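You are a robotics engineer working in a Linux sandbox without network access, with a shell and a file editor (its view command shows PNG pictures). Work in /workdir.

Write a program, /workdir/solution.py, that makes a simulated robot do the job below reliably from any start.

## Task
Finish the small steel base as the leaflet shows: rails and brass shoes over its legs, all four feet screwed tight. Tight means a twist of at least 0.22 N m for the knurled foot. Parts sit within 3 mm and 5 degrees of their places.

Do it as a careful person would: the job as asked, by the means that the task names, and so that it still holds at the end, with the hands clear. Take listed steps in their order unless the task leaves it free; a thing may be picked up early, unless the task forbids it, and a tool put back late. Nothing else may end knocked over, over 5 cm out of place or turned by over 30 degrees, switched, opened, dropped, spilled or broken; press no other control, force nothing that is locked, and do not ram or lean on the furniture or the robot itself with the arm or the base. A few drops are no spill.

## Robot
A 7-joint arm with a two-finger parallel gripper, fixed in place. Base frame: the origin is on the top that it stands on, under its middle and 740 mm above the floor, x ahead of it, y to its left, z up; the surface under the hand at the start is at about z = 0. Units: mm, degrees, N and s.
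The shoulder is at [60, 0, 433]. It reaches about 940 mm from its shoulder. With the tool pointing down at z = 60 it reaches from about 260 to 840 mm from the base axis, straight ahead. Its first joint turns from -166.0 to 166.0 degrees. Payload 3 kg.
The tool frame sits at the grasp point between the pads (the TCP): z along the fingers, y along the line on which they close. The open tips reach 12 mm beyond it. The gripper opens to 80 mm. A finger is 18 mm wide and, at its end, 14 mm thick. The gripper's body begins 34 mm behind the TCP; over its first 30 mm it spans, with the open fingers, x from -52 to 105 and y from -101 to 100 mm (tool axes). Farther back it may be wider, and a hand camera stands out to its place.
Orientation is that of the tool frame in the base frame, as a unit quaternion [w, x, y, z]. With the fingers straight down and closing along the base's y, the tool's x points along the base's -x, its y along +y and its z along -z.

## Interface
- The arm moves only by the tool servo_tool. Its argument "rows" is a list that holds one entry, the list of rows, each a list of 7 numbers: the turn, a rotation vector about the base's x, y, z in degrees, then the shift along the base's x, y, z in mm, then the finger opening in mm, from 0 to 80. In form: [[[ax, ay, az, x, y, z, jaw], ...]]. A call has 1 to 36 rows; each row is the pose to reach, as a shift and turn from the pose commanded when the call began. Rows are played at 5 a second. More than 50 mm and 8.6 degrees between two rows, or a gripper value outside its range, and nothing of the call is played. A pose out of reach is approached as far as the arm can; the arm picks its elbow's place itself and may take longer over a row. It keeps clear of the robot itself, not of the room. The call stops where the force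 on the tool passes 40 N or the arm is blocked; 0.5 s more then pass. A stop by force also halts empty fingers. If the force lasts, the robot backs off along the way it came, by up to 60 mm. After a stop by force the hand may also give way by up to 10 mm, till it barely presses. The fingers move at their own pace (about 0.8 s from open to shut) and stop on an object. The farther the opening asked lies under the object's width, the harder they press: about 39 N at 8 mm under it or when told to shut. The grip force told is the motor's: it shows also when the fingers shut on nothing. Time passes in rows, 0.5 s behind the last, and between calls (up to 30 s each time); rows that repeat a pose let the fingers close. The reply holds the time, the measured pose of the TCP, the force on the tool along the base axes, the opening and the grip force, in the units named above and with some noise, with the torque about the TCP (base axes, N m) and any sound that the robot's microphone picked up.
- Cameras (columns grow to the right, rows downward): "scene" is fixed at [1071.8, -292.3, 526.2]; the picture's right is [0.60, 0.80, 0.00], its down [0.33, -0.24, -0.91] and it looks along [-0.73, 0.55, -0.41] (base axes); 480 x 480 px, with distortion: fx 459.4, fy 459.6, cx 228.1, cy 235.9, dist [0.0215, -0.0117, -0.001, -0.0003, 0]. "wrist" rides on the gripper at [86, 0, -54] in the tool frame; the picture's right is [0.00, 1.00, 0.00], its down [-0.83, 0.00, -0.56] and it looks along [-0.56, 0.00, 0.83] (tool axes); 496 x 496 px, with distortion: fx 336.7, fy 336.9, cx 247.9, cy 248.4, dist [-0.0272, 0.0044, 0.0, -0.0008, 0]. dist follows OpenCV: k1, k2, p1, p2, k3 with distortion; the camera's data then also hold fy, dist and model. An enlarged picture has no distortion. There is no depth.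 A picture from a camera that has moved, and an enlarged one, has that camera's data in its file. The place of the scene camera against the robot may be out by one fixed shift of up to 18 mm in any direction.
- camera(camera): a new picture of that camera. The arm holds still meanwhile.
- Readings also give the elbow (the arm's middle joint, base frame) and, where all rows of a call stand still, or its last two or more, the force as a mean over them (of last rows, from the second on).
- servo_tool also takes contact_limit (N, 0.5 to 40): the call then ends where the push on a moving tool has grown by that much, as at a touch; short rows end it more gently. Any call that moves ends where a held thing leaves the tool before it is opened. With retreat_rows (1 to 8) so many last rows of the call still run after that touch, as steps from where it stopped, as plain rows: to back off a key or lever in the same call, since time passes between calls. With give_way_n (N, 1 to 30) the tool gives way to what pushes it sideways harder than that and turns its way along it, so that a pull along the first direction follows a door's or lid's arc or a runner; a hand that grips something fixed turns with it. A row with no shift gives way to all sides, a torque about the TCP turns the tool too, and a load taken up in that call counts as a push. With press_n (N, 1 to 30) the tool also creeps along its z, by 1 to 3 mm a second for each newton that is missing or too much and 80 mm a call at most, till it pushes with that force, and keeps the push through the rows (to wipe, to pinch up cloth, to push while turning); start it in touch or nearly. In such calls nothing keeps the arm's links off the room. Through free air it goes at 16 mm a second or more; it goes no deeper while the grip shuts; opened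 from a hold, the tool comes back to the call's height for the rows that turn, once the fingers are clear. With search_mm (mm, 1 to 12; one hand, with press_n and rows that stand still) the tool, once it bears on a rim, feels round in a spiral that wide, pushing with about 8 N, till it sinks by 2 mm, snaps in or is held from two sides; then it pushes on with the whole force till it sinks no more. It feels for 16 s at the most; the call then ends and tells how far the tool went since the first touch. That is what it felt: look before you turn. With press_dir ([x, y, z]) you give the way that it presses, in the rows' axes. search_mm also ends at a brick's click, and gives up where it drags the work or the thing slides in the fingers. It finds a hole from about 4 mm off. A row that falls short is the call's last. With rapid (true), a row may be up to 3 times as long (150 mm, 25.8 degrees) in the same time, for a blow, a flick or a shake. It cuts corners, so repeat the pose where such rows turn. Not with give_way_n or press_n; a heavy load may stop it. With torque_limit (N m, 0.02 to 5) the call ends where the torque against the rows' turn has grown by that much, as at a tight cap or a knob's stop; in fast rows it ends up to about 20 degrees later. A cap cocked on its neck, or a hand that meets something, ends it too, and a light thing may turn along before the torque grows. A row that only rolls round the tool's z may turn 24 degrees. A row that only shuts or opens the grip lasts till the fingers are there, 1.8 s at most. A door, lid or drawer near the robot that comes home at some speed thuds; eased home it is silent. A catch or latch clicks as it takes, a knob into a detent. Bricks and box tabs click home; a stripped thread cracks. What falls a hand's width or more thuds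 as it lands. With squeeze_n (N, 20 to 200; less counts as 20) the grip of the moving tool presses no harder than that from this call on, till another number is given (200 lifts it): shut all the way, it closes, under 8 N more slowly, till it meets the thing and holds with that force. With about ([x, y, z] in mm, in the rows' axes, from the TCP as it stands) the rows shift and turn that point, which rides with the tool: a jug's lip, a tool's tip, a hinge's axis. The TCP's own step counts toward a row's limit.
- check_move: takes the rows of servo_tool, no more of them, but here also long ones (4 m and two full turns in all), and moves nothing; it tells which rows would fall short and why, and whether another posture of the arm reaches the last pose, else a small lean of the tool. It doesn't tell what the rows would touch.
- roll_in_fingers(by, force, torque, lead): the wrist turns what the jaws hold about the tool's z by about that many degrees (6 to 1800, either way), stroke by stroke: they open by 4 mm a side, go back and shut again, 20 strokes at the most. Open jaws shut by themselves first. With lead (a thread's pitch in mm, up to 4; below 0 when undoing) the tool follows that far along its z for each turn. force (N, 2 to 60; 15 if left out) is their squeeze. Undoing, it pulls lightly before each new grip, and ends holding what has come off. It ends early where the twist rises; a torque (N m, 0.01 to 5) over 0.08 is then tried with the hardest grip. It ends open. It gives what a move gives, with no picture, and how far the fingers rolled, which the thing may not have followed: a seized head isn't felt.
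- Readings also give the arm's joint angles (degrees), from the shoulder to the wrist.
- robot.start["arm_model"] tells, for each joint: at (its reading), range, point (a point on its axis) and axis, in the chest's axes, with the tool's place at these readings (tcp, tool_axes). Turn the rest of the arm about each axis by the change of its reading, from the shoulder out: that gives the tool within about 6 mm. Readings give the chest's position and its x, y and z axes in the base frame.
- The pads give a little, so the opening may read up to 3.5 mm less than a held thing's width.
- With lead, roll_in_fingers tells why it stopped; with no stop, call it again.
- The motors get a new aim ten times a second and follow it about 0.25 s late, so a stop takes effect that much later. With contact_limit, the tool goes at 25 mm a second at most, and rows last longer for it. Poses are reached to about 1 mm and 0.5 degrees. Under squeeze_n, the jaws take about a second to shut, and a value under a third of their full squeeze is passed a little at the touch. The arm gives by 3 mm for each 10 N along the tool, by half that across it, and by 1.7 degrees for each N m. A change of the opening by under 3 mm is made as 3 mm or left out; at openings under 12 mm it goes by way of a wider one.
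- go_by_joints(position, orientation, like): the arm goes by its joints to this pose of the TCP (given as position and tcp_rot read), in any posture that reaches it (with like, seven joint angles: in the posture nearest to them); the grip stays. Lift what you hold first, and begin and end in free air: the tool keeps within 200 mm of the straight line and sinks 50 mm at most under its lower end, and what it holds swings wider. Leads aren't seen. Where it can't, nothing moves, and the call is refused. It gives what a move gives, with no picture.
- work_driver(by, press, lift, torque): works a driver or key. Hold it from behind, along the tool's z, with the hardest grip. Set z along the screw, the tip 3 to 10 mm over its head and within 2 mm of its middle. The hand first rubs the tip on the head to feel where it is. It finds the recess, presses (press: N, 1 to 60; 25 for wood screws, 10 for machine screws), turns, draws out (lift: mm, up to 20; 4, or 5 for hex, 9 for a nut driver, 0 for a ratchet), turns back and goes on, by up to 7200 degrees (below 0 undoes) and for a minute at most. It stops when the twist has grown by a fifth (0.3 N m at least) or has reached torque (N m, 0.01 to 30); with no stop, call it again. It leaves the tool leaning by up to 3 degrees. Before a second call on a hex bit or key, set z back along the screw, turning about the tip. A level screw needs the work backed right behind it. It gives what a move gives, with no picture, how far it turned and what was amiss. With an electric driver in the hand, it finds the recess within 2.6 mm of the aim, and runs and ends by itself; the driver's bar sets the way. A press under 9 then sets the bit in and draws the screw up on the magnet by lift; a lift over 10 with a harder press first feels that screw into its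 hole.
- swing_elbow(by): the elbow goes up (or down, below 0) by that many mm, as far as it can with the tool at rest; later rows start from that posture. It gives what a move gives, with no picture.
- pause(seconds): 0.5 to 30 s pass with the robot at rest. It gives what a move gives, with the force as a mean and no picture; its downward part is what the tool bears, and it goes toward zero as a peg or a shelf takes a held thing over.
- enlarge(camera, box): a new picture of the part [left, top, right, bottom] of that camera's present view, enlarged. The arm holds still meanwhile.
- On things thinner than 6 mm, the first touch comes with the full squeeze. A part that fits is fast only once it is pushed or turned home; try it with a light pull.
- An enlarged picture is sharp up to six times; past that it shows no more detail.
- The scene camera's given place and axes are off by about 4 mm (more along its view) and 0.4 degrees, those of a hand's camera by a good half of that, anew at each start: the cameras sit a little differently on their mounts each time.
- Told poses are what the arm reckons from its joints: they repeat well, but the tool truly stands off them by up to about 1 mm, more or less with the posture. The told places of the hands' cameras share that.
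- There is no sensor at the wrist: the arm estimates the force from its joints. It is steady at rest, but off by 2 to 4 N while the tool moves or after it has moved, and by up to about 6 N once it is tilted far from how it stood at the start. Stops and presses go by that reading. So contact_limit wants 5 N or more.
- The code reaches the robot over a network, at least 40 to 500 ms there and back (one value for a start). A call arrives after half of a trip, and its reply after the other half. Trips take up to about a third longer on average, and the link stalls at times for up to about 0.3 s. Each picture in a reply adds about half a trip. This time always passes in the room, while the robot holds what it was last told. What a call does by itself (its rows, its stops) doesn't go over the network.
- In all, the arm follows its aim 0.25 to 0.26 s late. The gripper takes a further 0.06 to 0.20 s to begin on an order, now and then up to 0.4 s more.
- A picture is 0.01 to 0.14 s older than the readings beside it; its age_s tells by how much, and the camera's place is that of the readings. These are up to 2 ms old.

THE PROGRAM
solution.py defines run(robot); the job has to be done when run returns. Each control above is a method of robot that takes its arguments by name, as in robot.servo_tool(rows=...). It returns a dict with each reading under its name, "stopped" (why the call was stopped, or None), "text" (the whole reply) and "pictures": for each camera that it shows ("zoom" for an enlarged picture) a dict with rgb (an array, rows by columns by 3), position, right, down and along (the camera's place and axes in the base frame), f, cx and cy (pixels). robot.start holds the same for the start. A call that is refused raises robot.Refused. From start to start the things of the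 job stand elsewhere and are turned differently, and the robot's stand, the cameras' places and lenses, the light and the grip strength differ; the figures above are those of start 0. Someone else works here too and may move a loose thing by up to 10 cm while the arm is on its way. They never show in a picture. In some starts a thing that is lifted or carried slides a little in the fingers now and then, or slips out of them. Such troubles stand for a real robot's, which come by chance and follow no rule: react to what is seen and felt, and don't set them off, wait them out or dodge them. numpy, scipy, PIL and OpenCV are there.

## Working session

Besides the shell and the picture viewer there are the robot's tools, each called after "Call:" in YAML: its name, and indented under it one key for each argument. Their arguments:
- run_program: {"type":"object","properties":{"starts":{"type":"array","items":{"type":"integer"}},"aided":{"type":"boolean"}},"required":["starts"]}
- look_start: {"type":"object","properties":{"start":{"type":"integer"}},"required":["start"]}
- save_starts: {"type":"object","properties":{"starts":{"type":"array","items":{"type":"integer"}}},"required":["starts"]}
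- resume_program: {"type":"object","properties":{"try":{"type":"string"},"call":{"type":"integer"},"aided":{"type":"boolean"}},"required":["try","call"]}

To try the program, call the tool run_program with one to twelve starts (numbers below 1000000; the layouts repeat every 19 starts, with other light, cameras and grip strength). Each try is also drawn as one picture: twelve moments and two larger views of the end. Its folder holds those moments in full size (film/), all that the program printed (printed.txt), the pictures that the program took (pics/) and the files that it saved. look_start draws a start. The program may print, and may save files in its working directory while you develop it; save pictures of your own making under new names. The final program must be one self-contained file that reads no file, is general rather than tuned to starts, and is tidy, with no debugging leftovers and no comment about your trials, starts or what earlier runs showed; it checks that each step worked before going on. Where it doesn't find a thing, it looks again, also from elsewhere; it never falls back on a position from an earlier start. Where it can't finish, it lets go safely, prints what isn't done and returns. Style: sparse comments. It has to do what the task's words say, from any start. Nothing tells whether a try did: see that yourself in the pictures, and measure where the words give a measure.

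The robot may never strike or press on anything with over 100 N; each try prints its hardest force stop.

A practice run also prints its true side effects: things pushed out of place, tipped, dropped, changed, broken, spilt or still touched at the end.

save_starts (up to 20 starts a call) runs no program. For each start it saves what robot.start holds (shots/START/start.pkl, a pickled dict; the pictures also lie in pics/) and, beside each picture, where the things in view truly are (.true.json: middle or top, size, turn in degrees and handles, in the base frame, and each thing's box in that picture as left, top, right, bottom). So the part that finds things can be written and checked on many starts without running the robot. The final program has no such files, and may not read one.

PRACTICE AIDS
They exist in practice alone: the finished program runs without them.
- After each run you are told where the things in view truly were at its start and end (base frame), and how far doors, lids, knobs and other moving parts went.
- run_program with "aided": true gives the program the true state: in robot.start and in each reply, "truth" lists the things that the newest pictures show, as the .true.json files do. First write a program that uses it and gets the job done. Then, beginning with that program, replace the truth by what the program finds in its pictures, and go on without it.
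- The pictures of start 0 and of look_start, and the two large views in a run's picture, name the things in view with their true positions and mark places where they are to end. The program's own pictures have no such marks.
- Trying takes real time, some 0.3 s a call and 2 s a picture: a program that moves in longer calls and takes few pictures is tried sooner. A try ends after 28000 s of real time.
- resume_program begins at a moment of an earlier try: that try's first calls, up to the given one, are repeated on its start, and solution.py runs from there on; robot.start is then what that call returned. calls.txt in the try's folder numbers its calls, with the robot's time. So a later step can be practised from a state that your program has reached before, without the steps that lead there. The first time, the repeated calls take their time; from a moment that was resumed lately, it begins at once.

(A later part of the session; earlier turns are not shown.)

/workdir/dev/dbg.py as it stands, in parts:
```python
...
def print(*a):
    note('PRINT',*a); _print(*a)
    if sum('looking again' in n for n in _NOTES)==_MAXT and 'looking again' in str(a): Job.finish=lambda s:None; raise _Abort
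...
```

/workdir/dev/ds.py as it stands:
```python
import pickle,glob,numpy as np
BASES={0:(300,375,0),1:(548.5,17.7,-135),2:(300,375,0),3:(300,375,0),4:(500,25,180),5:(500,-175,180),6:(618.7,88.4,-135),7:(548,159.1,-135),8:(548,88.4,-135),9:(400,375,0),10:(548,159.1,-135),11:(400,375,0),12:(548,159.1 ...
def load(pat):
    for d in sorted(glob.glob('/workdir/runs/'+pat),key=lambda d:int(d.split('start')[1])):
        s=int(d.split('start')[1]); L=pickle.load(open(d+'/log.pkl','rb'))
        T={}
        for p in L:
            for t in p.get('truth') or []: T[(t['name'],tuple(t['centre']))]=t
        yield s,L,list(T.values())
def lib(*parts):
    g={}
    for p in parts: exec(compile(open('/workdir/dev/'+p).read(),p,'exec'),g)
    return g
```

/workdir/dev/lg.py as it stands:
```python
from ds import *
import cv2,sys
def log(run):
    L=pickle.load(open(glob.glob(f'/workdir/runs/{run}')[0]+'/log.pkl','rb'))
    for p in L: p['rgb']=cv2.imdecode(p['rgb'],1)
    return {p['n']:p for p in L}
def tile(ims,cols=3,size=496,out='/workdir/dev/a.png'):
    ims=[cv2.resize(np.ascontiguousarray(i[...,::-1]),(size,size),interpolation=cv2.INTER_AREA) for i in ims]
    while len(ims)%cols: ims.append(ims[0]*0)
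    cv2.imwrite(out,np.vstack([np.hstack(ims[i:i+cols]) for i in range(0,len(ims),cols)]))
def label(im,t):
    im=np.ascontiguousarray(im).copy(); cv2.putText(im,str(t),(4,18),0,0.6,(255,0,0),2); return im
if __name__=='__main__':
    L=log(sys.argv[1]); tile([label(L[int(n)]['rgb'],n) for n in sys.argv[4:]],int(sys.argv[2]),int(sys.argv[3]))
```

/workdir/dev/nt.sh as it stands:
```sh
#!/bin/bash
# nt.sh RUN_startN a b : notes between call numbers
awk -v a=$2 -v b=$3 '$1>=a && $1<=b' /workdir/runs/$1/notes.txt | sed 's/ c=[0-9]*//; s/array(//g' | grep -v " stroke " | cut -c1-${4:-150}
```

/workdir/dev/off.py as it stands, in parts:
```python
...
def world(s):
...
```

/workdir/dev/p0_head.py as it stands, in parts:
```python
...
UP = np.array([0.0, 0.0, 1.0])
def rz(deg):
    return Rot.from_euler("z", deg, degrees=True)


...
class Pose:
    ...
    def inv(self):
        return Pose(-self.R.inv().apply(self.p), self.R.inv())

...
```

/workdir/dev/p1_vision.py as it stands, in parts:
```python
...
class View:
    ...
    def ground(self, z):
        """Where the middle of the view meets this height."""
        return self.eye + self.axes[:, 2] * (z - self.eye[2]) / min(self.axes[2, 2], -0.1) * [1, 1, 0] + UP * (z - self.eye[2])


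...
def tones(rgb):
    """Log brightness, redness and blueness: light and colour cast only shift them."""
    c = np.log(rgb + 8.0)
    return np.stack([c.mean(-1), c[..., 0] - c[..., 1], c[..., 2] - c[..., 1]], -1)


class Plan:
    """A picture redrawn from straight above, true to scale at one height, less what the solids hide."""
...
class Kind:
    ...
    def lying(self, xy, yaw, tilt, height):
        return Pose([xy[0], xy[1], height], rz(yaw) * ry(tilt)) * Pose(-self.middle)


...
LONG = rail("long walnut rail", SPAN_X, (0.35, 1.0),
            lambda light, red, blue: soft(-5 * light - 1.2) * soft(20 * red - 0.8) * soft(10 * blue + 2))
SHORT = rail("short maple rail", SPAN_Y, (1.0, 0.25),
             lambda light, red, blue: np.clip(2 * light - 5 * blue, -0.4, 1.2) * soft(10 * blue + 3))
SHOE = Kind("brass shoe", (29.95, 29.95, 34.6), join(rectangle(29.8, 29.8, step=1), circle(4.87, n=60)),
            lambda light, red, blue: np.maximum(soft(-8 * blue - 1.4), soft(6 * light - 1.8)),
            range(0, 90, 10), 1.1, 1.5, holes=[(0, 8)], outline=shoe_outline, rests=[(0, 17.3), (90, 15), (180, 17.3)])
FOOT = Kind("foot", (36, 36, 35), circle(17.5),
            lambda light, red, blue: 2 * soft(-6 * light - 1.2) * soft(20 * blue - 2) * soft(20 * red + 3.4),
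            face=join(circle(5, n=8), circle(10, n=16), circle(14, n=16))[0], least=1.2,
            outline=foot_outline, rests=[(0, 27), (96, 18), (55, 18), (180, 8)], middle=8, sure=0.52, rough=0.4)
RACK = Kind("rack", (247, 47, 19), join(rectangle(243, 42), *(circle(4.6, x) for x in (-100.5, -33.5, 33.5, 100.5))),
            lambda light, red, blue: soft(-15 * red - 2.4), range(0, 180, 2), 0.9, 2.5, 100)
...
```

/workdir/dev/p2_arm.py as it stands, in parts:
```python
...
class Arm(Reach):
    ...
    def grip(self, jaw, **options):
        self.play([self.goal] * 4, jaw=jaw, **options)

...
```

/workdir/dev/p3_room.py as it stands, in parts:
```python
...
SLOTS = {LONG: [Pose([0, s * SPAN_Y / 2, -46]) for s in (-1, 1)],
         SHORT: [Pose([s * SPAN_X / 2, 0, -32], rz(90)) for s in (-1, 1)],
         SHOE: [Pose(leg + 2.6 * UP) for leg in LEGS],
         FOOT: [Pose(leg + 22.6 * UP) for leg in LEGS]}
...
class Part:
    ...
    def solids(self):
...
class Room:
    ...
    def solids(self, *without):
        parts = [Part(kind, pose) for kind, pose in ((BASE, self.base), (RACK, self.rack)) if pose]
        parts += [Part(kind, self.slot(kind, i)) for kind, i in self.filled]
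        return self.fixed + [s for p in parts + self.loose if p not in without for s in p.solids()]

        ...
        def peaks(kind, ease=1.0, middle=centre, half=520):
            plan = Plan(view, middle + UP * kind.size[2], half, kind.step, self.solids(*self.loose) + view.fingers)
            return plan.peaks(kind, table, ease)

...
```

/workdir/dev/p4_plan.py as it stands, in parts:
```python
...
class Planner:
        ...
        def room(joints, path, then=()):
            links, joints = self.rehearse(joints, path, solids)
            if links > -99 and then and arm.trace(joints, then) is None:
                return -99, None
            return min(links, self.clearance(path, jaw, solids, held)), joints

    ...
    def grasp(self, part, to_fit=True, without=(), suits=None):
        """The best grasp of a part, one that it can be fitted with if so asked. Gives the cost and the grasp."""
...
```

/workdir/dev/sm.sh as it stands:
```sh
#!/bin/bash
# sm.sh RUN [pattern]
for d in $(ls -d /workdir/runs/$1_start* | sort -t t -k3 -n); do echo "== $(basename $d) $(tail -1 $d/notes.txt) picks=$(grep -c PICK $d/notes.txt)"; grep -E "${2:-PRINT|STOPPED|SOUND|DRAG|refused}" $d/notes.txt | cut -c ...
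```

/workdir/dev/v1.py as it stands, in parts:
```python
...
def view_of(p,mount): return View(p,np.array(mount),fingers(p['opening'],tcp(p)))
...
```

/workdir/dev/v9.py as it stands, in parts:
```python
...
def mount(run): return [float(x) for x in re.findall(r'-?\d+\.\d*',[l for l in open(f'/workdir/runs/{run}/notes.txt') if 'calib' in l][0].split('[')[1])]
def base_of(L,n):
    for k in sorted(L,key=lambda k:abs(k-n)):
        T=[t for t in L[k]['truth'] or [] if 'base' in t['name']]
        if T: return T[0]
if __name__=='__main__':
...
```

Call:
run_program:
  starts: [112,113,114,115,116,117,118,119,120,121,122,123]

```text
start 112: the program ran to its end; ended at 1415 s after 844 calls; force stops 0; side effects: none; picture: runs/026_start112/film.png
truly, at the start (base frame, mm): long walnut rail middle [746.0, 251.0, 7.0], turned -46.0 degrees; long walnut rail middle [819.0, 346.0, 7.0], turned -42.0 degrees; short maple rail middle [472.0, -55.0, 7.0], turned -48.0 degrees; short maple rail middle [344.0, -104.0, 7.0], turned -14.0 degrees; brass leg shoe middle [551.0, 277.0, 17.0], turned 28.0 degrees; brass leg shoe middle [363.0, 217.0, 17.0], turned 127.0 degrees; brass leg shoe middle [338.0, 174.0, 17.0], turned -134.0 degrees; brass leg shoe middle [512.0, 186.0, 17.0], turned -87.0 degrees; knurled foot middle [265.0, 192.0, 18.0], turned -64.0 degrees; knurled foot middle [419.0, 256.0, 18.0], turned 131.0 degrees; knurled foot middle [327.0, 103.0, 18.0], turned -129.0 degrees; knurled foot middle [220.0, 84.0, 18.0], turned -155.0 degrees; small steel base middle [619.0, 88.0, 70.0], turned -135.0 degrees
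truly, at the end (base frame, mm): long walnut rail middle [563.0, 144.0, 87.0], turned -135.0 degrees; long walnut rail middle [676.0, 32.0, 87.0], turned 45.0 degrees; short maple rail middle [707.0, 177.0, 101.0], turned -45.0 degrees; short maple rail middle [530.0, 0.0, 101.0], turned -45.0 degrees; brass leg shoe middle [588.0, -57.0, 125.0], turned 134.0 degrees; brass leg shoe middle [764.0, 121.0, 125.0], turned 134.0 degrees; brass leg shoe middle [651.0, 233.0, 125.0], turned -136.0 degrees; brass leg shoe middle [475.0, 57.0, 125.0], turned -135.0 degrees; knurled foot middle [764.0, 121.0, 146.0], turned -160.0 degrees; knurled foot middle [651.0, 234.0, 146.0], turned 6.0 degrees; knurled foot middle [588.0, -57.0, 146.0], turned 62.0 degrees; knurled foot middle [475.0, 56.0, 146.0], turned 105.0 degrees; small steel base middle [620.0, 89.0, 70.0], turned -135.0 degrees
The base is finished.

start 113: the program ran to its end; ended at 1963 s after 1064 calls; force stops 0; side effects: none; picture: runs/026_start113/film.png
truly, at the start (base frame, mm): long walnut rail middle [692.0, 328.0, 7.0], turned -43.0 degrees; long walnut rail middle [718.0, 479.0, 7.0], turned -55.0 degrees; short maple rail middle [407.0, 21.0, 7.0], turned -37.0 degrees; short maple rail middle [391.0, -99.0, 7.0], turned -57.0 degrees; brass leg shoe middle [507.0, 333.0, 17.0], turned 172.0 degrees; brass leg shoe middle [177.0, 188.0, 17.0], turned 59.0 degrees; brass leg shoe middle [306.0, 356.0, 17.0], turned -110.0 degrees; brass leg shoe middle [421.0, 263.0, 17.0], turned 6.0 degrees; knurled foot middle [454.0, 462.0, 18.0], turned -97.0 degrees; knurled foot middle [296.0, 271.0, 18.0], turned 68.0 degrees; knurled foot middle [372.0, 327.0, 18.0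], turned 154.0 degrees; knurled foot middle [175.0, 90.0, 18.0], turned -179.0 degrees; small steel base middle [548.0, 159.0, 70.0], turned -135.0 degrees
truly, at the end (base frame, mm): long walnut rail middle [495.0, 217.0, 87.0], turned -135.0 degrees; long walnut rail middle [608.0, 104.0, 87.0], turned -135.0 degrees; short maple rail middle [638.0, 249.0, 101.0], turned 135.0 degrees; short maple rail middle [462.0, 72.0, 101.0], turned -45.0 degrees; brass leg shoe middle [519.0, 16.0, 125.0], turned 44.0 degrees; brass leg shoe middle [695.0, 193.0, 125.0], turned -46.0 degrees; brass leg shoe middle [406.0, 129.0, 125.0], turned -136.0 degrees; brass leg shoe middle [582.0, 305.0, 125.0], turned -46.0 degrees; knurled foot middle [696.0, 193.0, 146.0], turned 121.0 degrees; knurled foot middle [406.0, 129.0, 146.0], turned -77.0 degrees; knurled foot middle [583.0, 306.0, 146.0], turned 12.0 degrees; knurled foot middle [519.0, 16.0, 146.0], turned 95.0 degrees; small steel base middle [551.0, 161.0, 70.0], turned -135.0 degrees
the fingers met something on the way to the long walnut rail; looking again
the arm was stopped: stopped in row 5: the held thing left the tool; looking again
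the arm was stopped: stopped in row 6: the held thing left the tool; looking again
the arm was stopped: stopped in row 8: the held thing left the tool; looking again
the brass shoe can't be fitted as it lies in the fingers; looking again
the brass shoe can't be fitted as it lies in the fingers; looking again
The base is finished.

start 114: the program ran to its end; ended at 1384 s after 799 calls; force stops 0; side effects: none; picture: runs/026_start114/film.png
truly, at the start (base frame, mm): long walnut rail middle [90.0, 334.0, 7.0], turned 93.0 degrees; long walnut rail middle [-6.0, 325.0, 7.0], turned 90.0 degrees; short maple rail middle [503.0, 382.0, 7.0], turned 89.0 degrees; short maple rail middle [612.0, 432.0, 7.0], turned 79.0 degrees; brass leg shoe middle [419.0, 87.0, 17.0], turned -156.0 degrees; brass leg shoe middle [246.0, 240.0, 17.0], turned -121.0 degrees; brass leg shoe middle [475.0, 70.0, 17.0], turned -56.0 degrees; brass leg shoe middle [239.0, 140.0, 17.0], turned -160.0 degrees; knurled foot middle [325.0, 226.0, 18.0], turned 120.0 degrees; knurled foot middle [478.0, 147.0, 18.0], turned -86.0 degrees; knurled foot middle [312.0, 100.0, 18.0], turned 7.0 degrees; knurled foot middle [617.0, 210.0, 22.0], turned 0.0 degrees; leaflet middle [8.0, 621.0, 133.0], turned 1.0 degrees; small steel base middle [300.0, 375.0, 70.0], turned 0.0 degrees
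truly, at the end (base frame, mm): long walnut rail middle [301.0, 454.0, 87.0], turned 180.0 degrees; long walnut rail middle [300.0, 294.0, 87.0], turned 180.0 degrees; short maple rail middle [426.0, 373.0, 101.0], turned 89.0 degrees; short maple rail middle [176.0, 374.0, 101.0], turned 89.0 degrees; brass leg shoe middle [427.0, 452.0, 125.0], turned -92.0 degrees; brass leg shoe middle [175.0, 294.0, 125.0], turned -92.0 degrees; brass leg shoe middle [177.0, 454.0, 125.0], turned -2.0 degrees; brass leg shoe middle [425.0, 293.0, 125.0], turned 89.0 degrees; knurled foot middle [177.0, 454.0, 146.0], turned 88.0 degrees; knurled foot middle [176.0, 294.0, 146.0], turned -179.0 degrees; knurled foot middle [427.0, 452.0, 146.0], turned -92.0 degrees; knurled foot middle [425.0, 292.0, 146.0], turned -44.0 degrees; small steel base middle [301.0, 373.0, 70.0], turned 0.0 degrees
The base is finished.

start 115: the program ran to its end; ended at 1626 s after 908 calls; force stops 0; side effects: none; picture: runs/026_start115/film.png
truly, at the start (base frame, mm): long walnut rail middle [685.0, 186.0, 7.0], turned -42.0 degrees; long walnut rail middle [747.0, 327.0, 7.0], turned -43.0 degrees; short maple rail middle [442.0, -171.0, 7.0], turned -40.0 degrees; short maple rail middle [381.0, -271.0, 7.0], turned -44.0 degrees; brass leg shoe middle [489.0, 181.0, 17.0], turned 47.0 degrees; brass leg shoe middle [424.0, 263.0, 17.0], turned -4.0 degrees; brass leg shoe middle [531.0, 248.0, 17.0], turned 142.0 degrees; brass leg shoe middle [397.0, 186.0, 17.0], turned 99.0 degrees; knurled foot middle [333.0, 87.0, 18.0], turned -21.0 degrees; knurled foot middle [415.0, 121.0, 18.0], turned -37.0 degrees; knurled foot middle [255.0, -42.0, 22.0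], turned -135.0 degrees; knurled foot middle [222.0, 122.0, 18.0], turned -96.0 degrees; small steel base middle [548.0, 18.0, 70.0], turned -135.0 degrees
truly, at the end (base frame, mm): long walnut rail middle [601.0, -40.0, 87.0], turned 45.0 degrees; long walnut rail middle [488.0, 72.0, 87.0], turned 45.0 degrees; short maple rail middle [634.0, 105.0, 101.0], turned 135.0 degrees; short maple rail middle [458.0, -73.0, 101.0], turned -45.0 degrees; brass leg shoe middle [514.0, -129.0, 125.0], turned 134.0 degrees; brass leg shoe middle [576.0, 161.0, 125.0], turned -46.0 degrees; brass leg shoe middle [400.0, -17.0, 125.0], turned -136.0 degrees; brass leg shoe middle [690.0, 49.0, 125.0], turned 134.0 degrees; knurled foot middle [576.0, 161.0, 146.0], turned -26.0 degrees; knurled foot middle [690.0, 49.0, 146.0], turned -85.0 degrees; knurled foot middle [400.0, -17.0, 146.0], turned 144.0 degrees; knurled foot middle [514.0, -129.0, 146.0], turned -22.0 degrees; small steel base middle [545.0, 16.0, 70.0], turned -135.0 degrees
the long walnut rail isn't where it was; looking again
the arm was stopped: stopped in row 5: the held thing left the tool; looking again
the arm was stopped: stopped in row 6: the held thing left the tool; looking again
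the arm was stopped: stopped in row 4: the held thing left the tool; looking again
the arm was stopped: stopped in row 6: the held thing left the tool; looking again
the fingers met something on the way to the foot; looking again
The base is finished.

start 116: the program ran to its end; ended at 1684 s after 873 calls; force stops 0; side effects: none; picture: runs/026_start116/film.png
truly, at the start (base frame, mm): long walnut rail middle [84.0, 333.0, 7.0], turned 94.0 degrees; long walnut rail middle [-30.0, 320.0, 7.0], turned -104.0 degrees; short maple rail middle [502.0, 473.0, 7.0], turned 101.0 degrees; short maple rail middle [608.0, 429.0, 7.0], turned 92.0 degrees; brass leg shoe middle [259.0, 42.0, 17.0], turned -12.0 degrees; brass leg shoe middle [287.0, 150.0, 17.0], turned 100.0 degrees; brass leg shoe middle [308.0, 220.0, 17.0], turned 90.0 degrees; brass leg shoe middle [547.0, 270.0, 17.0], turned 100.0 degrees; knurled foot middle [212.0, 159.0, 18.0], turned 92.0 degrees; knurled foot middle [587.0, 127.0, 18.0], turned 37.0 degrees; knurled foot middle [549.0, 210.0, 22.0], turned 0.0 degrees; knurled foot middle [617.0, 210.0, 22.0], turned 0.0 degrees; small steel base middle [300.0, 375.0, 70.0], turned 0.0 degrees
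truly, at the end (base frame, mm): long walnut rail middle [299.0, 451.0, 87.0], turned 180.0 degrees; long walnut rail middle [299.0, 292.0, 87.0], turned 0.0 degrees; short maple rail middle [424.0, 370.0, 101.0], turned 89.0 degrees; short maple rail middle [174.0, 371.0, 101.0], turned 89.0 degrees; brass leg shoe middle [425.0, 450.0, 125.0], turned 88.0 degrees; brass leg shoe middle [173.0, 292.0, 125.0], turned 178.0 degrees; brass leg shoe middle [175.0, 452.0, 125.0], turned 179.0 degrees; brass leg shoe middle [423.0, 290.0, 125.0], turned -1.0 degrees; knurled foot middle [423.0, 290.0, 146.0], turned -30.0 degrees; knurled foot middle [173.0, 292.0, 146.0], turned -37.0 degrees; knurled foot middle [425.0, 450.0, 146.0], turned -58.0 degrees; knurled foot middle [175.0, 452.0, 146.0], turned -52.0 degrees; small steel base middle [299.0, 371.0, 70.0], turned 0.0 degrees
the long walnut rail wasn't seen in its place; looking again
The base is finished.

start 117: the program ran to its end; ended at 1366 s after 784 calls; force stops 0; side effects: none; picture: runs/026_start117/film.png
truly, at the start (base frame, mm): long walnut rail middle [101.0, 327.0, 7.0], turned 87.0 degrees; long walnut rail middle [-2.0, 328.0, 7.0], turned 84.0 degrees; short maple rail middle [501.0, 393.0, 7.0], turned 89.0 degrees; short maple rail middle [617.0, 365.0, 7.0], turned 77.0 degrees; brass leg shoe middle [459.0, 106.0, 17.0], turned 179.0 degrees; brass leg shoe middle [249.0, 158.0, 17.0], turned 41.0 degrees; brass leg shoe middle [397.0, 124.0, 17.0], turned 122.0 degrees; brass leg shoe middle [336.0, 178.0, 17.0], turned 89.0 degrees; knurled foot middle [179.0, 225.0, 18.0], turned 43.0 degrees; knurled foot middle [717.0, 205.0, 18.0], turned 51.0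 degrees; knurled foot middle [603.0, 183.0, 21.0], turned 177.0 degrees; knurled foot middle [547.0, 109.0, 18.0], turned -65.0 degrees; small steel base middle [300.0, 375.0, 70.0], turned 0.0 degrees; leaflet middle [0.0, 624.0, 133.0], turned 0.0 degrees
truly, at the end (base frame, mm): long walnut rail middle [301.0, 458.0, 87.0], turned 178.0 degrees; long walnut rail middle [295.0, 298.0, 87.0], turned 178.0 degrees; short maple rail middle [423.0, 374.0, 101.0], turned 88.0 degrees; short maple rail middle [174.0, 383.0, 101.0], turned 88.0 degrees; brass leg shoe middle [426.0, 454.0, 125.0], turned -93.0 degrees; brass leg shoe middle [171.0, 303.0, 125.0], turned -3.0 degrees; brass leg shoe middle [176.0, 462.0, 125.0], turned 177.0 degrees; brass leg shoe middle [420.0, 294.0, 125.0], turned 87.0 degrees; knurled foot middle [426.0, 454.0, 146.0], turned -3.0 degrees; knurled foot middle [176.0, 462.0, 146.0], turned -23.0 degrees; knurled foot middle [421.0, 294.0, 146.0], turned 68.0 degrees; knurled foot middle [171.0, 302.0, 146.0], turned -133.0 degrees; small steel base middle [298.0, 378.0, 70.0], turned -2.0 degrees
The base is finished.

start 118: the program ran to its end; ended at 1436 s after 839 calls; force stops 1, the hardest at 50 N; side effects: none; picture: runs/026_start118/film.png
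truly, at the start (base frame, mm): long walnut rail middle [694.0, 106.0, 7.0], turned -92.0 degrees; long walnut rail middle [763.0, 105.0, 7.0], turned -90.0 degrees; short maple rail middle [312.0, -43.0, 7.0], turned -90.0 degrees; short maple rail middle [242.0, -107.0, 7.0], turned -93.0 degrees; brass leg shoe middle [567.0, 165.0, 17.0], turned -125.0 degrees; brass leg shoe middle [450.0, 289.0, 17.0], turned -65.0 degrees; brass leg shoe middle [576.0, 300.0, 17.0], turned 107.0 degrees; brass leg shoe middle [508.0, 173.0, 17.0], turned -153.0 degrees; knurled foot middle [299.0, 295.0, 18.0], turned 95.0 degrees; knurled foot middle [573.0, 244.0, 18.0], turned -83.0 degrees; knurled foot middle [391.0, 312.0, 18.0], turned 7.0 degrees; knurled foot middle [231.0, 264.0, 18.0], turned -137.0 degrees; small steel base middle [500.0, 25.0, 70.0], turned 180.0 degrees; leaflet middle [800.0, -224.0, 133.0], turned 180.0 degrees
truly, at the end (base frame, mm): long walnut rail middle [499.0, 105.0, 87.0], turned -1.0 degrees; long walnut rail middle [498.0, -54.0, 87.0], turned 180.0 degrees; short maple rail middle [374.0, 27.0, 101.0], turned 90.0 degrees; short maple rail middle [624.0, 24.0, 101.0], turned -91.0 degrees; brass leg shoe middle [623.0, -56.0, 125.0], turned 178.0 degrees; brass leg shoe middle [373.0, -54.0, 125.0], turned -92.0 degrees; brass leg shoe middle [374.0, 106.0, 125.0], turned -2.0 degrees; brass leg shoe middle [624.0, 104.0, 125.0], turned 178.0 degrees; knurled foot middle [624.0, 104.0, 146.0], turned -91.0 degrees; knurled foot middle [374.0, 106.0, 146.0], turned 80.0 degrees; knurled foot middle [373.0, -54.0, 146.0], turned -177.0 degrees; knurled foot middle [623.0, -56.0, 146.0], turned 0.0 degrees; small steel base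 middle [499.0, 25.0, 70.0], turned 180.0 degrees
The base is finished.

start 119: the program ran to its end; ended at 1470 s after 812 calls; force stops 1, the hardest at 50 N; side effects: none; picture: runs/026_start119/film.png
truly, at the start (base frame, mm): long walnut rail middle [712.0, -109.0, 7.0], turned -85.0 degrees; long walnut rail middle [833.0, 17.0, 7.0], turned 94.0 degrees; short maple rail middle [289.0, -285.0, 7.0], turned 84.0 degrees; short maple rail middle [201.0, -266.0, 7.0], turned -86.0 degrees; brass leg shoe middle [516.0, 56.0, 17.0], turned 116.0 degrees; brass leg shoe middle [583.0, 25.0, 17.0], turned -96.0 degrees; brass leg shoe middle [635.0, 27.0, 17.0], turned 65.0 degrees; brass leg shoe middle [507.0, -32.0, 17.0], turned -33.0 degrees; knurled foot middle [612.0, -38.0, 18.0], turned -85.0 degrees; knurled foot middle [427.0, 119.0, 18.0], turned -69.0 degrees; knurled foot middle [342.0, 121.0, 18.0], turned 122.0 degrees; knurled foot middle [215.0, 41.0, 18.0], turned -43.0 degrees; small steel base middle [500.0, -175.0, 70.0], turned 180.0 degrees
truly, at the end (base frame, mm): long walnut rail middle [499.0, -94.0, 87.0], turned 179.0 degrees; long walnut rail middle [499.0, -254.0, 87.0], turned -1.0 degrees; short maple rail middle [625.0, -175.0, 101.0], turned 89.0 degrees; short maple rail middle [374.0, -172.0, 101.0], turned -91.0 degrees; brass leg shoe middle [375.0, -92.0, 125.0], turned 88.0 degrees; brass leg shoe middle [373.0, -253.0, 125.0], turned -2.0 degrees; brass leg shoe middle [625.0, -96.0, 125.0], turned -92.0 degrees; brass leg shoe middle [623.0, -255.0, 125.0], turned -92.0 degrees; knurled foot middle [375.0, -93.0, 146.0], turned 118.0 degrees; knurled foot middle [623.0, -256.0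, 146.0], turned 137.0 degrees; knurled foot middle [625.0, -96.0, 146.0], turned -46.0 degrees; knurled foot middle [373.0, -253.0, 146.0], turned -28.0 degrees; small steel base middle [499.0, -174.0, 70.0], turned 179.0 degrees
The base is finished.

start 120: the program ran to its end; ended at 1446 s after 863 calls; force stops 0; side effects: none; picture: runs/026_start120/film.png
truly, at the start (base frame, mm): long walnut rail middle [721.0, 275.0, 7.0], turned -45.0 degrees; long walnut rail middle [800.0, 362.0, 7.0], turned 135.0 degrees; short maple rail middle [487.0, -80.0, 7.0], turned -45.0 degrees; short maple rail middle [389.0, -139.0, 7.0], turned -42.0 degrees; brass leg shoe middle [465.0, 362.0, 17.0], turned 33.0 degrees; brass leg shoe middle [592.0, 317.0, 17.0], turned -73.0 degrees; brass leg shoe middle [448.0, 259.0, 17.0], turned 146.0 degrees; brass leg shoe middle [241.0, 171.0, 17.0], turned -71.0 degrees; knurled foot middle [557.0, 221.0, 18.0], turned 152.0 degrees; knurled foot middle [464.0, 183.0, 18.0], turned -8.0 degrees; knurled foot middle [221.0, 2.0, 18.0], turned 155.0 degrees; knurled foot middle [303.0, 96.0, 18.0], turned -52.0 degrees; small steel base middle [619.0, 88.0, 70.0], turned -135.0 degrees
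truly, at the end (base frame, mm): long walnut rail middle [560.0, 144.0, 87.0], turned -135.0 degrees; long walnut rail middle [673.0, 31.0, 87.0], turned -135.0 degrees; short maple rail middle [705.0, 176.0, 101.0], turned -45.0 degrees; short maple rail middle [529.0, -1.0, 101.0], turned -45.0 degrees; brass leg shoe middle [762.0, 119.0, 125.0], turned 44.0 degrees; brass leg shoe middle [472.0, 56.0, 125.0], turned 43.0 degrees; brass leg shoe middle [649.0, 232.0, 125.0], turned 134.0 degrees; brass leg shoe middle [585.0, -58.0, 125.0], turned 133.0 degrees; knurled foot middle [649.0, 232.0, 146.0], turned 36.0 degrees; knurled foot middle [762.0, 119.0, 146.0], turned -36.0 degrees; knurled foot middle [585.0, -57.0, 146.0], turned 1.0 degrees; knurled foot middle [472.0, 56.0, 146.0], turned -82.0 degrees; small steel base middle [617.0, 87.0, 70.0], turned -135.0 degrees
the fingers missed the long walnut rail; looking again
The base is finished.

start 121: the program ran to its end; ended at 1798 s after 884 calls; force stops 0; side effects: none; picture: runs/026_start121/film.png
truly, at the start (base frame, mm): long walnut rail middle [676.0, 324.0, 7.0], turned -51.0 degrees; long walnut rail middle [722.0, 499.0, 7.0], turned 133.0 degrees; short maple rail middle [468.0, -58.0, 7.0], turned -41.0 degrees; short maple rail middle [319.0, -65.0, 7.0], turned -57.0 degrees; brass leg shoe middle [490.0, 298.0, 17.0], turned 124.0 degrees; brass leg shoe middle [443.0, 250.0, 17.0], turned 155.0 degrees; brass leg shoe middle [407.0, 296.0, 17.0], turned -86.0 degrees; brass leg shoe middle [277.0, 212.0, 17.0], turned -136.0 degrees; knurled foot middle [439.0, 369.0, 18.0], turned 30.0 degrees; knurled foot middle [231.0, 119.0, 18.0], turned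 110.0 degrees; knurled foot middle [334.0, 370.0, 18.0], turned -18.0 degrees; knurled foot middle [351.0, 76.0, 18.0], turned -132.0 degrees; small steel base middle [548.0, 159.0, 70.0], turned -135.0 degrees
truly, at the end (base frame, mm): long walnut rail middle [484.0, 211.0, 87.0], turned -135.0 degrees; long walnut rail middle [597.0, 98.0, 87.0], turned 45.0 degrees; short maple rail middle [630.0, 242.0, 101.0], turned -46.0 degrees; short maple rail middle [452.0, 66.0, 101.0], turned -46.0 degrees; brass leg shoe middle [573.0, 299.0, 125.0], turned 134.0 degrees; brass leg shoe middle [395.0, 124.0, 125.0], turned 134.0 degrees; brass leg shoe middle [507.0, 10.0, 125.0], turned -137.0 degrees; brass leg shoe middle [685.0, 185.0, 125.0], turned 133.0 degrees; knurled foot middle [573.0, 299.0, 146.0], turned -116.0 degrees; knurled foot middle [507.0, 10.0, 146.0], turned -42.0 degrees; knurled foot middle [395.0, 124.0, 146.0], turned 175.0 degrees; knurled foot middle [686.0, 185.0, 146.0], turned -136.0 degrees; small steel base middle [540.0, 154.0, 70.0], turned -135.0 degrees; leaflet middle [928.0, 190.0, 133.0], turned -136.0 degrees
the arm was stopped: stopped in row 7: the held thing left the tool; looking again
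The base is finished.

start 122: the program ran to its end; ended at 1558 s after 750 calls; force stops 0; side effects: none; picture: runs/026_start122/film.png
truly, at the start (base frame, mm): long walnut rail middle [619.0, 317.0, 7.0], turned -45.0 degrees; long walnut rail middle [741.0, 341.0, 7.0], turned -50.0 degrees; short maple rail middle [407.0, -63.0, 7.0], turned -40.0 degrees; short maple rail middle [342.0, -149.0, 7.0], turned -30.0 degrees; brass leg shoe middle [492.0, 330.0, 17.0], turned -74.0 degrees; brass leg shoe middle [500.0, 249.0, 17.0], turned -161.0 degrees; brass leg shoe middle [459.0, 212.0, 17.0], turned -128.0 degrees; brass leg shoe middle [553.0, 286.0, 17.0], turned -12.0 degrees; knurled foot middle [414.0, 168.0, 18.0], turned -116.0 degrees; knurled foot middle [405.0, 261.0, 18.0], turned -179.0 degrees; knurled foot middle [273.0, 86.0, 21.0], turned -68.0 degrees; knurled foot middle [292.0, 197.0, 18.0], turned -59.0 degrees; small steel base middle [548.0, 88.0, 70.0], turned -135.0 degrees
truly, at the end (base frame, mm): long walnut rail middle [488.0, 143.0, 87.0], turned 45.0 degrees; long walnut rail middle [601.0, 30.0, 87.0], turned 45.0 degrees; short maple rail middle [633.0, 175.0, 101.0], turned -45.0 degrees; short maple rail middle [458.0, -2.0, 101.0], turned -45.0 degrees; brass leg shoe middle [514.0, -58.0, 125.0], turned -135.0 degrees; brass leg shoe middle [690.0, 119.0, 125.0], turned 134.0 degrees; brass leg shoe middle [400.0, 54.0, 125.0], turned -136.0 degrees; brass leg shoe middle [576.0, 232.0, 125.0], turned -45.0 degrees; knurled foot middle [576.0, 232.0, 146.0], turned 76.0 degrees; knurled foot middle [400.0, 54.0, 146.0], turned 30.0 degrees; knurled foot middle [273.0, 86.0, 21.0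], turned -68.0 degrees; knurled foot middle [690.0, 119.0, 146.0], turned 154.0 degrees
the fingers missed the short maple rail; looking again
no way was found to take the foot; looking again
no way was found to take the foot; looking again
no way was found to take the foot; looking again
no way was found to take the foot; looking again
no way was found to take the foot; looking again
no way was found to take the foot; looking again
no way was found to take the foot; looking again
no way was found to take the foot; looking again

start 123: the program ran to its end; ended at 1486 s after 819 calls; force stops 1, the hardest at 40 N; side effects: none; picture: runs/026_start123/film.png
truly, at the start (base frame, mm): long walnut rail middle [195.0, 350.0, 7.0], turned 89.0 degrees; long walnut rail middle [79.0, 331.0, 7.0], turned 97.0 degrees; short maple rail middle [622.0, 445.0, 7.0], turned 90.0 degrees; short maple rail middle [731.0, 373.0, 7.0], turned 103.0 degrees; brass leg shoe middle [318.0, 111.0, 17.0], turned -18.0 degrees; brass leg shoe middle [392.0, 226.0, 17.0], turned -126.0 degrees; brass leg shoe middle [481.0, 69.0, 17.0], turned 6.0 degrees; brass leg shoe middle [315.0, 217.0, 17.0], turned 79.0 degrees; knurled foot middle [692.0, 89.0, 18.0], turned -157.0 degrees; knurled foot middle [582.0, 133.0, 18.0], turned 96.0 degrees; knurled foot middle [415.0, 163.0, 18.0], turned 90.0 degrees; knurled foot middle [717.0, 210.0, 22.0], turned 0.0 degrees; small steel base middle [400.0, 375.0, 70.0], turned 0.0 degrees; leaflet middle [87.0, 621.0, 133.0], turned 1.0 degrees
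truly, at the end (base frame, mm): long walnut rail middle [401.0, 455.0, 87.0], turned 0.0 degrees; long walnut rail middle [400.0, 295.0, 87.0], turned 0.0 degrees; short maple rail middle [525.0, 374.0, 101.0], turned 90.0 degrees; short maple rail middle [275.0, 375.0, 101.0], turned -90.0 degrees; brass leg shoe middle [276.0, 455.0, 125.0], turned -1.0 degrees; brass leg shoe middle [526.0, 454.0, 125.0], turned -91.0 degrees; brass leg shoe middle [525.0, 294.0, 125.0], turned 89.0 degrees; brass leg shoe middle [275.0, 295.0, 125.0], turned 178.0 degrees; knurled foot middle [276.0, 455.0, 146.0], turned 132.0 degrees; knurled foot middle [275.0, 295.0, 146.0], turned 9.0 degrees; knurled foot middle [526.0, 454.0, 146.0], turned -12.0 degrees; knurled foot middle [525.0, 294.0, 146.0], turned -72.0 degrees; small steel base middle [400.0, 375.0, 70.0], turned 0.0 degrees
the arm was stopped: stopped in row 22: the held thing left the tool; looking again
The base is finished.
```

```bash
cd /workdir/dev; ./sm.sh 026 "PRINT|STOPPED|SOUND|refused" 170
```

```text
== 026_start112 844 t=1415 c=64 real 1972 picks=15
844 t=1415 PRINT The base is finished.
== 026_start113 1064 t=1963 c=115 real 2268 picks=25
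132 t=262 PRINT the fingers met something on the way to the long walnut rail; looking again
162 t=322 STOPPED stopped in row 5: the held thing left the tool; the commanded pose is now the measured one
162 t=322 PRINT the arm was stopped: stopped in row 5: the held thing left the tool; looking again
301 t=616 STOPPED stopped in row 6: the held thing left the tool; the commanded pose is now the measured one
301 t=616 PRINT the arm was stopped: stopped in row 6: the held thing left the tool; looking again
328 t=667 STOPPED stopped in row 8: the held thing left the tool; the commanded pose is now the measured one
328 t=667 SOUND [('heard', 'thud')]
328 t=667 PRINT the arm was stopped: stopped in row 8: the held thing left the tool; looking again
468 t=969 PRINT the brass shoe can't be fitted as it lies in the fingers; looking again
524 t=1082 PRINT the brass shoe can't be fitted as it lies in the fingers; looking again
1064 t=1963 PRINT The base is finished.
== 026_start114 799 t=1384 c=82 real 1938 picks=15
799 t=1384 PRINT The base is finished.
== 026_start115 908 t=1626 c=81 real 2080 picks=19
71 t=108 PRINT the long walnut rail isn't where it was; looking again
150 t=270 STOPPED stopped in row 5: the held thing left the tool; the commanded pose is now the measured one
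150 t=270 SOUND [('heard', 'thud')]
150 t=270 PRINT the arm was stopped: stopped in row 5: the held thing left the tool; looking again
177 t=325 STOPPED stopped in row 6: the held thing left the tool; the commanded pose is now the measured one
177 t=325 SOUND [('heard', 'thud')]
177 t=325 PRINT the arm was stopped: stopped in row 6: the held thing left the tool; looking again
204 t=380 STOPPED stopped in row 4: the held thing left the tool; the commanded pose is now the measured one
204 t=380 PRINT the arm was stopped: stopped in row 4: the held thing left the tool; looking again
295 t=585 STOPPED stopped in row 6: the held thing left the tool; the commanded pose is now the measured one
295 t=585 PRINT the arm was stopped: stopped in row 6: the held thing left the tool; looking again
771 t=1406 PRINT the fingers met something on the way to the foot; looking again
908 t=1626 PRINT The base is finished.
== 026_start116 873 t=1684 c=107 real 2155 picks=16
125 t=280 PRINT the long walnut rail wasn't seen in its place; looking again
873 t=1684 PRINT The base is finished.
== 026_start117 784 t=1366 c=126 real 2101 picks=13
784 t=1366 PRINT The base is finished.
== 026_start118 839 t=1436 c=78 real 1978 picks=16
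729 t=1282 STOPPED stopped in row 7: the force on the tool passed its limit at 50 N (the readings are from after the stop); the commanded pose is now the measured on
839 t=1436 PRINT The base is finished.
== 026_start119 812 t=1470 c=72 real 1981 picks=15
338 t=704 STOPPED stopped in row 3: the force on the tool passed its limit at 50 N (the readings are from after the stop); the commanded pose is now the measured one
812 t=1470 PRINT The base is finished.
== 026_start120 863 t=1446 c=79 real 2007 picks=17
133 t=253 PRINT the fingers missed the long walnut rail; looking again
863 t=1446 PRINT The base is finished.
== 026_start121 884 t=1797 c=107 real 2327 picks=19
222 t=532 STOPPED stopped in row 7: the held thing left the tool; the commanded pose is now the measured one
222 t=532 PRINT the arm was stopped: stopped in row 7: the held thing left the tool; looking again
884 t=1797 PRINT The base is finished.
== 026_start122 750 t=1557 c=394 real 2211 picks=16
211 t=473 PRINT the fingers missed the short maple rail; looking again
698 t=1287 PRINT no way was found to take the foot; looking again
707 t=1330 PRINT no way was found to take the foot; looking again
714 t=1368 PRINT no way was found to take the foot; looking again
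721 t=1406 PRINT no way was found to take the foot; looking again
728 t=1444 PRINT no way was found to take the foot; looking again
735 t=1482 PRINT no way was found to take the foot; looking again
742 t=1519 PRINT no way was found to take the foot; looking again
750 t=1557 PRINT no way was found to take the foot; looking again
== 026_start123 819 t=1486 c=68 real 2009 picks=16
82 t=153 STOPPED stopped in row 22: the held thing left the tool; the commanded pose is now the measured one
82 t=153 SOUND [('heard', 'thud')]
82 t=153 PRINT the arm was stopped: stopped in row 22: the held thing left the tool; looking again
478 t=932 STOPPED stopped in row 7: the force on the tool passed its limit at 40 N (the readings are from after the stop); the commanded pose is now the measured one
819 t=1486 PRINT The base is finished.
```

```bash
cd /workdir/dev; grep -nE "FOUND|identify foot|PICK foot|SET DOWN" ../runs/026_start122/notes.txt | sed 's/ c=[0-9]*//' | cut -c1-330 | head -50
```

```text
27:51 t=65 identify foot [0.98 0.98 0.19 0.17 0.07 0.63 0.63 0.63 0.52] [413. 168.  27.] 1
28:52 t=65 identify foot [0.98 0.98 0.36 0.39 0.2  0.62 0.54 0.62 0.56] [405. 261.  27.] 2
29:53 t=65 identify foot [0.98 0.98 0.36 0.33 0.41 0.51 0.53 0.55 0.53] [291. 197.  27.] 2
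30:54 t=65 identify foot [0.89 0.89 0.16 0.25 0.16 0.6  0.63 0.66 0.41] [271.  86.  27.] 4
31:54 t=65 FOUND [('long ', 618, 317, 7, 0), ('long ', 740, 342, 7, 0), ('short', 407, -63, 6, 0), ('short', 342, -149, 6, 0), ('brass', 499, 249, 17, 0), ('brass', 458, 212, 17, 0), ('brass', 491, 330, 17, 0), ('brass', 552, 286, 17, 0), ('foot', 413, 168, 27, 1), ('foot', 405, 261, 27, 2), ('foot', 291, 197, 27, 2), ('foot', 2
36:63 t=100 SET DOWN 0 [375. 373.  25.]
41:81 t=149 SET DOWN 0 [283. 311.  26.]
47:97 t=206 SET DOWN 0 [426. 459.  26.]
48:107 t=225 identify foot [0.91 0.91 0.14 0.23 0.22 0.6  0.65 0.65 0.38] [271.  86.  27.] 3
49:107 t=225 PICK foot [413. 168.  27.] 1 grip [-0. -0. -5.] tilt 0 jaw 50 lifts 2
53:116 t=253 SET DOWN 0 [287. 393.  30.]
54:126 t=275 identify foot [0.84 0.84 0.33 0.3  0.25 0.6  0.59 0.64 0.44] [271.  86.  27.] 4
185:346 t=744 PICK foot [287. 393.  26.] 0 grip [ 0.  0. -5.] tilt 0 jaw 50 lifts 2
218:461 t=924 PICK foot [291. 197.  27.] 2 grip [-0.  0. -5.] tilt 0 jaw 50 lifts 2
252:581 t=1114 PICK foot [405. 261.  27.] 2 grip [-0.  0. -5.] tilt 0 jaw 50 lifts 2
298:750 t=1557 identify foot [0.91 0.91 0.28 0.24 0.25 0.6  0.63 0.68 0.39] [271.  86.  27.] 3
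```

```bash
cd /workdir/dev; cat > r3.py <<'P'
from off import *
import collections
job=world(8); room=job.room; pl=job.planner
print(room.rack.p,room.rack.yaw)
room.filled={(k,i) for k in (LONG,SHORT,SHOE) for i in range(len(SLOTS[k]))}
for left in range(4):
  room.filled={(k,i) for k in (LONG,SHORT,SHOE) for i in range(len(SLOTS[k]))}|{(FOOT,i) for i in range(4) if i!=left}
  for z,yaw in ((27,0),(27,120),(27,240),(30.5,0)):
    p=Part(FOOT,FOOT.lying([271,86],yaw,3.5,z)); room.loose=[p]
    G=pl.grasp(p); H=pl.grasp(p,False)
    print(left,z,yaw,room.rack.inv()(p.middle),G and (round(G[0]),G[1].grip.p),H and round(H[0]))
P
time python3 r3.py; ./nt.sh 026_start122 40 60 200; ./nt.sh 026_start122 690 712 200
```

```text
[280.  55.  19.] -135.0
0 27 0 [-15. -28.   8.] (23, array([0., 0., 1.])) 23
0 27 120 [-15. -28.   8.] (24, array([-0., -1.,  1.])) 24
0 27 240 [-15. -28.   8.] (24, array([-1.,  0.,  1.])) 24
0 30.5 0 [-15. -28.  11.] (21, array([-0., -0., -4.])) 20
1 27 0 [-15. -28.   8.] (23, array([0., 0., 1.])) 23
1 27 120 [-15. -28.   8.] (24, array([-0., -1.,  1.])) 24
1 27 240 [-15. -28.   8.] (25, array([-1.,  1.,  1.])) 24
1 30.5 0 [-15. -28.  11.] (20, array([-0., -0., -4.])) 20
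2 27 0 [-15. -28.   8.] (23, array([0., 0., 1.])) 23
2 27 120 [-15. -28.   8.] (24, array([-0., -1.,  1.])) 24
2 27 240 [-15. -28.   8.] (24, array([-1.,  0.,  1.])) 24
2 30.5 0 [-15. -28.  11.] (20, array([-0., -0., -4.])) 20
3 27 0 [-15. -28.   8.] (23, array([0., 0., 1.])) 23
3 27 120 [-15. -28.   8.] (24, array([-0., -1.,  1.])) 24
3 27 240 [-15. -28.   8.] (25, array([-1.,  1.,  1.])) 24
3 30.5 0 [-15. -28.  11.] (20, array([-0., -0., -4.])) 20
40 t=60 spot ring 0.99 [-1.8 -1.6  0. ] None
43 t=65 identify long walnut rail [0.95] [618. 317.   7.] 0
44 t=65 identify long walnut rail [0.89] [740. 342.   7.] 0
45 t=65 identify short maple rail [0.9] [407. -63.   6.] 0
46 t=65 identify short maple rail [0.9] [ 342. -149.    6.] 0
47 t=65 identify brass shoe [0.82 0.45 0.44 0.42 0.47] [499. 249.  17.] 0
48 t=65 identify brass shoe [0.83 0.41 0.41 0.45 0.47] [458. 212.  17.] 0
49 t=65 identify brass shoe [0.76 0.42 0.41 0.39 0.58] [491. 330.  17.] 0
50 t=65 identify brass shoe [0.83 0.46 0.46 0.42 0.46] [552. 286.  17.] 0
51 t=65 identify foot [0.98 0.98 0.19 0.17 0.07 0.63 0.63 0.63 0.52] [413. 168.  27.] 1
52 t=65 identify foot [0.98 0.98 0.36 0.39 0.2  0.62 0.54 0.62 0.56] [405. 261.  27.] 2
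53 t=65 identify foot [0.98 0.98 0.36 0.33 0.41 0.51 0.53 0.55 0.53] [291. 197.  27.] 2
54 t=65 identify foot [0.89 0.89 0.16 0.25 0.16 0.6  0.63 0.66 0.41] [271.  86.  27.] 4
54 t=65 FOUND [('long ', 618, 317, 7, 0), ('long ', 740, 342, 7, 0), ('short', 407, -63, 6, 0), ('short', 342, -149, 6, 0), ('brass', 499, 249, 17, 0), ('brass', 458, 212, 17, 0), ('brass', 491, 330, 
54 t=65 PICK brass shoe [499. 249.  17.] 0 grip [ 0.  0. -8.] tilt 0 jaw 44 lifts 2
59 t=89 locate brass shoe 0.9 [ 0.7 -0.8 -0.9]
696 t=1285 spot foot's head 0.96 [-0.3 -0.7 -2.1] 1.0
698 t=1287 spot foot's head 0.99 [-0.1 -0.1  0.1] 1.0
698 t=1287 foot 3 [-0.35 -0.7   0.9 ]
698 t=1287 PRINT no way was found to take the foot; looking again
705 t=1327 fit_rails 0.78 [544.44  86.48 140.  ] -134.8
707 t=1330 PRINT no way was found to take the foot; looking again
712 t=1365 fit_rails 0.79 [544.4   86.52 140.  ] -134.8
real	1m0.991s
user	0m59.137s
sys	0m0.218s
```

```bash
cd /workdir/dev; cat v9.py | head -30; cat v1.py | head -30; cat ds.py | head -40; grep -n "calib" ../runs/026_start122/notes.txt
```

```text
from v1 import *
import re,sys
def mount(run): return [float(x) for x in re.findall(r'-?\d+\.\d*',[l for l in open(f'/workdir/runs/{run}/notes.txt') if 'calib' in l][0].split('[')[1])]
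def base_of(L,n):
    for k in sorted(L,key=lambda k:abs(k-n)):
        T=[t for t in L[k]['truth'] or [] if 'base' in t['name']]
        if T: return T[0]
if __name__=='__main__':
    run='017_start29'; L=log(run); M=mount(run); ims=[]
    for n,i in ((265,3),(291,2),(310,2)):
        view=view_of(L[n],M); t=base_of(L,n); print(t['centre'],t['yaw'],[ (t['name'],t['centre'],t['yaw'],t['tilt']) for t in L[n]['truth'] if 'shoe' in t['name']])
        base=Pose([546.7,165.4,140],rz(-134)); slot=base*SLOTS[SHOE][i]
        share,pose=fit(view,SHOE.outline,slot,(1,1,3,.3,.3,1.5),(2.5,1.2,.6),[],.6)
        print(share,pose.p-slot.p,support(view,SHOE.outline,pose,[],.6))
        ims.append(draw(view,SHOE,pose))
    tile(ims,3,496)
from lg import *
g=lib('p0_head.py','p1_vision.py','p2_arm.py','p3_room.py','p4_plan.py','p5_job.py'); g['note']=lambda *a:None; globals().update(g)
np.set_printoptions(suppress=True,linewidth=200,precision=2)
def tcp(p): w,x,y,z=p['quat']; return Pose(p['tcp'],Rot.from_quat([x,y,z,w]))
def view_of(p,mount): return View(p,np.array(mount),fingers(p['opening'],tcp(p)))
def draw(view,kind,pose,im=None,col=(0,255,0),up=1):
    if im is None: im=cv2.resize(view.rgb.astype(np.uint8),None,fx=up,fy=up,interpolation=cv2.INTER_CUBIC)
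    pts=pose(kind.outline(pose.inv()(view.eye))[0])
    for u,v in (view.project(pts)+.5)*up-.5:
        if 0<=u<im.shape[1]-1 and 0<=v<im.shape[0]-1: cv2.circle(im,(int(round(u)),int(round(v))),1,col,-1)
    return im
def crop(im,c,h):
    u,v=np.clip(c,h,im.shape[0]-h).astype(int); return im[v-h:v+h,u-h:u+h]
if __name__=='__main__':
    L=log('015_start4'); M=[-0.07,-0.21,0.05,0.62,-1.33,-4.63]; ims=[]
    for n,xy,yaw in ((54,(508,173),-153),(55,(567,165),-125),(66,(567,165),-125)):
        view=view_of(L[n],M); kind=SHOE; mid=np.array([*xy,17.3]); plan=Plan(view,mid,55,1.0)
        for tilt,height in kind.rests:
            yaws=range(0,360,15) if 0<tilt<180 else range(0,90,10)
            sc,start=max((plan.align(kind,kind.lying(mid,y,tilt,height),16) for y in yaws),key=lambda a:a[0])
            upward=np.abs(start.R.inv().apply(UP))
            found,share=fit([view],kind.outline,start,(*(3-2*upward),*(4*upward)),(2.5,1.2,.7))
            ims.append(label(crop(draw(view,kind,found,up=4),view.project(mid)*4,280),f'{n} {tilt} {sc:.2f} {share:.2f}'))
    tile(ims,3,400)
import pickle,glob,numpy as np
BASES={0:(300,375,0),1:(548.5,17.7,-135),2:(300,375,0),3:(300,375,0),4:(500,25,180),5:(500,-175,180),6:(618.7,88.4,-135),7:(548,159.1,-135),8:(548,88.4,-135),9:(400,375,0),10:(548,159.1,-135),11:(400,375,0),12:(548,159.1,-135),13:(500,-175,180),14:(548,159.1,-135),15:(400,375,0),16:(300.5,-406.6,135),17:(618.7,88.4,-135),18:(548,159.1,-135)}
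def load(pat):
    for d in sorted(glob.glob('/workdir/runs/'+pat),key=lambda d:int(d.split('start')[1])):
        s=int(d.split('start')[1]); L=pickle.load(open(d+'/log.pkl','rb'))
        T={}
        for p in L:
            for t in p.get('truth') or []: T[(t['name'],tuple(t['centre']))]=t
        yield s,L,list(T.values())
def lib(*parts):
    g={}
    for p in parts: exec(compile(open('/workdir/dev/'+p).read(),p,'exec'),g)
    return g
14:32 t=48 c=3 calib 9 [-0.03 -0.11 -0.16  2.04  1.49 -3.1 ]
```

```bash
cd /workdir/dev; cat > r4.py <<'P'
from v9 import *
import v1,off
run='026_start122'; L=log(run); M=mount(run); print([ (n,L[n]['tag']) for n in L if 38<n<45])
view=view_of(L[42],M)
job=off.world(8); room=job.room; pl=job.planner
room.base=off.Pose([548,88.4,140],off.rz(-135)); rack=room.rack; room.rack=None; room.loose=[]
near=Plan(view,view.ground(0),330,3,room.solids()+view.fingers); table=np.median(tones(near.rgb)[near.seen],axis=0)
ps=Plan(view,view.ground(0)+UP*19,520,2.5,room.solids()+view.fingers).peaks(RACK,table)
print([(p.p,p.yaw) for p in ps],rack.p,rack.yaw)
room.rack=off.Pose(ps[0].p,ps[0].R)
room.base=off.Pose([544.4,86.5,140],off.rz(-134.8))
for left in range(4):
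  room.filled={(k,i) for k in (off.LONG,off.SHORT,off.SHOE) for i in range(len(off.SLOTS[k]))}|{(off.FOOT,i) for i in range(4) if i!=left}
  for z,yaw in ((27,0),(27,120),(27,240)):
    p=off.Part(off.FOOT,off.FOOT.lying([271,86],yaw,3.5,z)); room.loose=[p]
    G=pl.grasp(p); print(left,z,yaw,room.rack.inv()(p.middle),G and (round(G[0]),G[1].grip.p))
  break
P
time python3 r4.py
```

```text
[(39, 'zoom'), (40, 'zoom'), (42, 'wide'), (43, 'zoom'), (44, 'zoom')]
[(array([277.,  55.,  19.]), 46.0)] [280.  55.  19.] -135.0
0 27 0 [18. 26.  8.] (23, array([0., 0., 1.]))
0 27 120 [18. 26.  8.] None
0 27 240 [18. 26.  8.] (25, array([-1.,  0.,  1.]))
real	0m18.611s
user	0m18.447s
sys	0m0.134s
```

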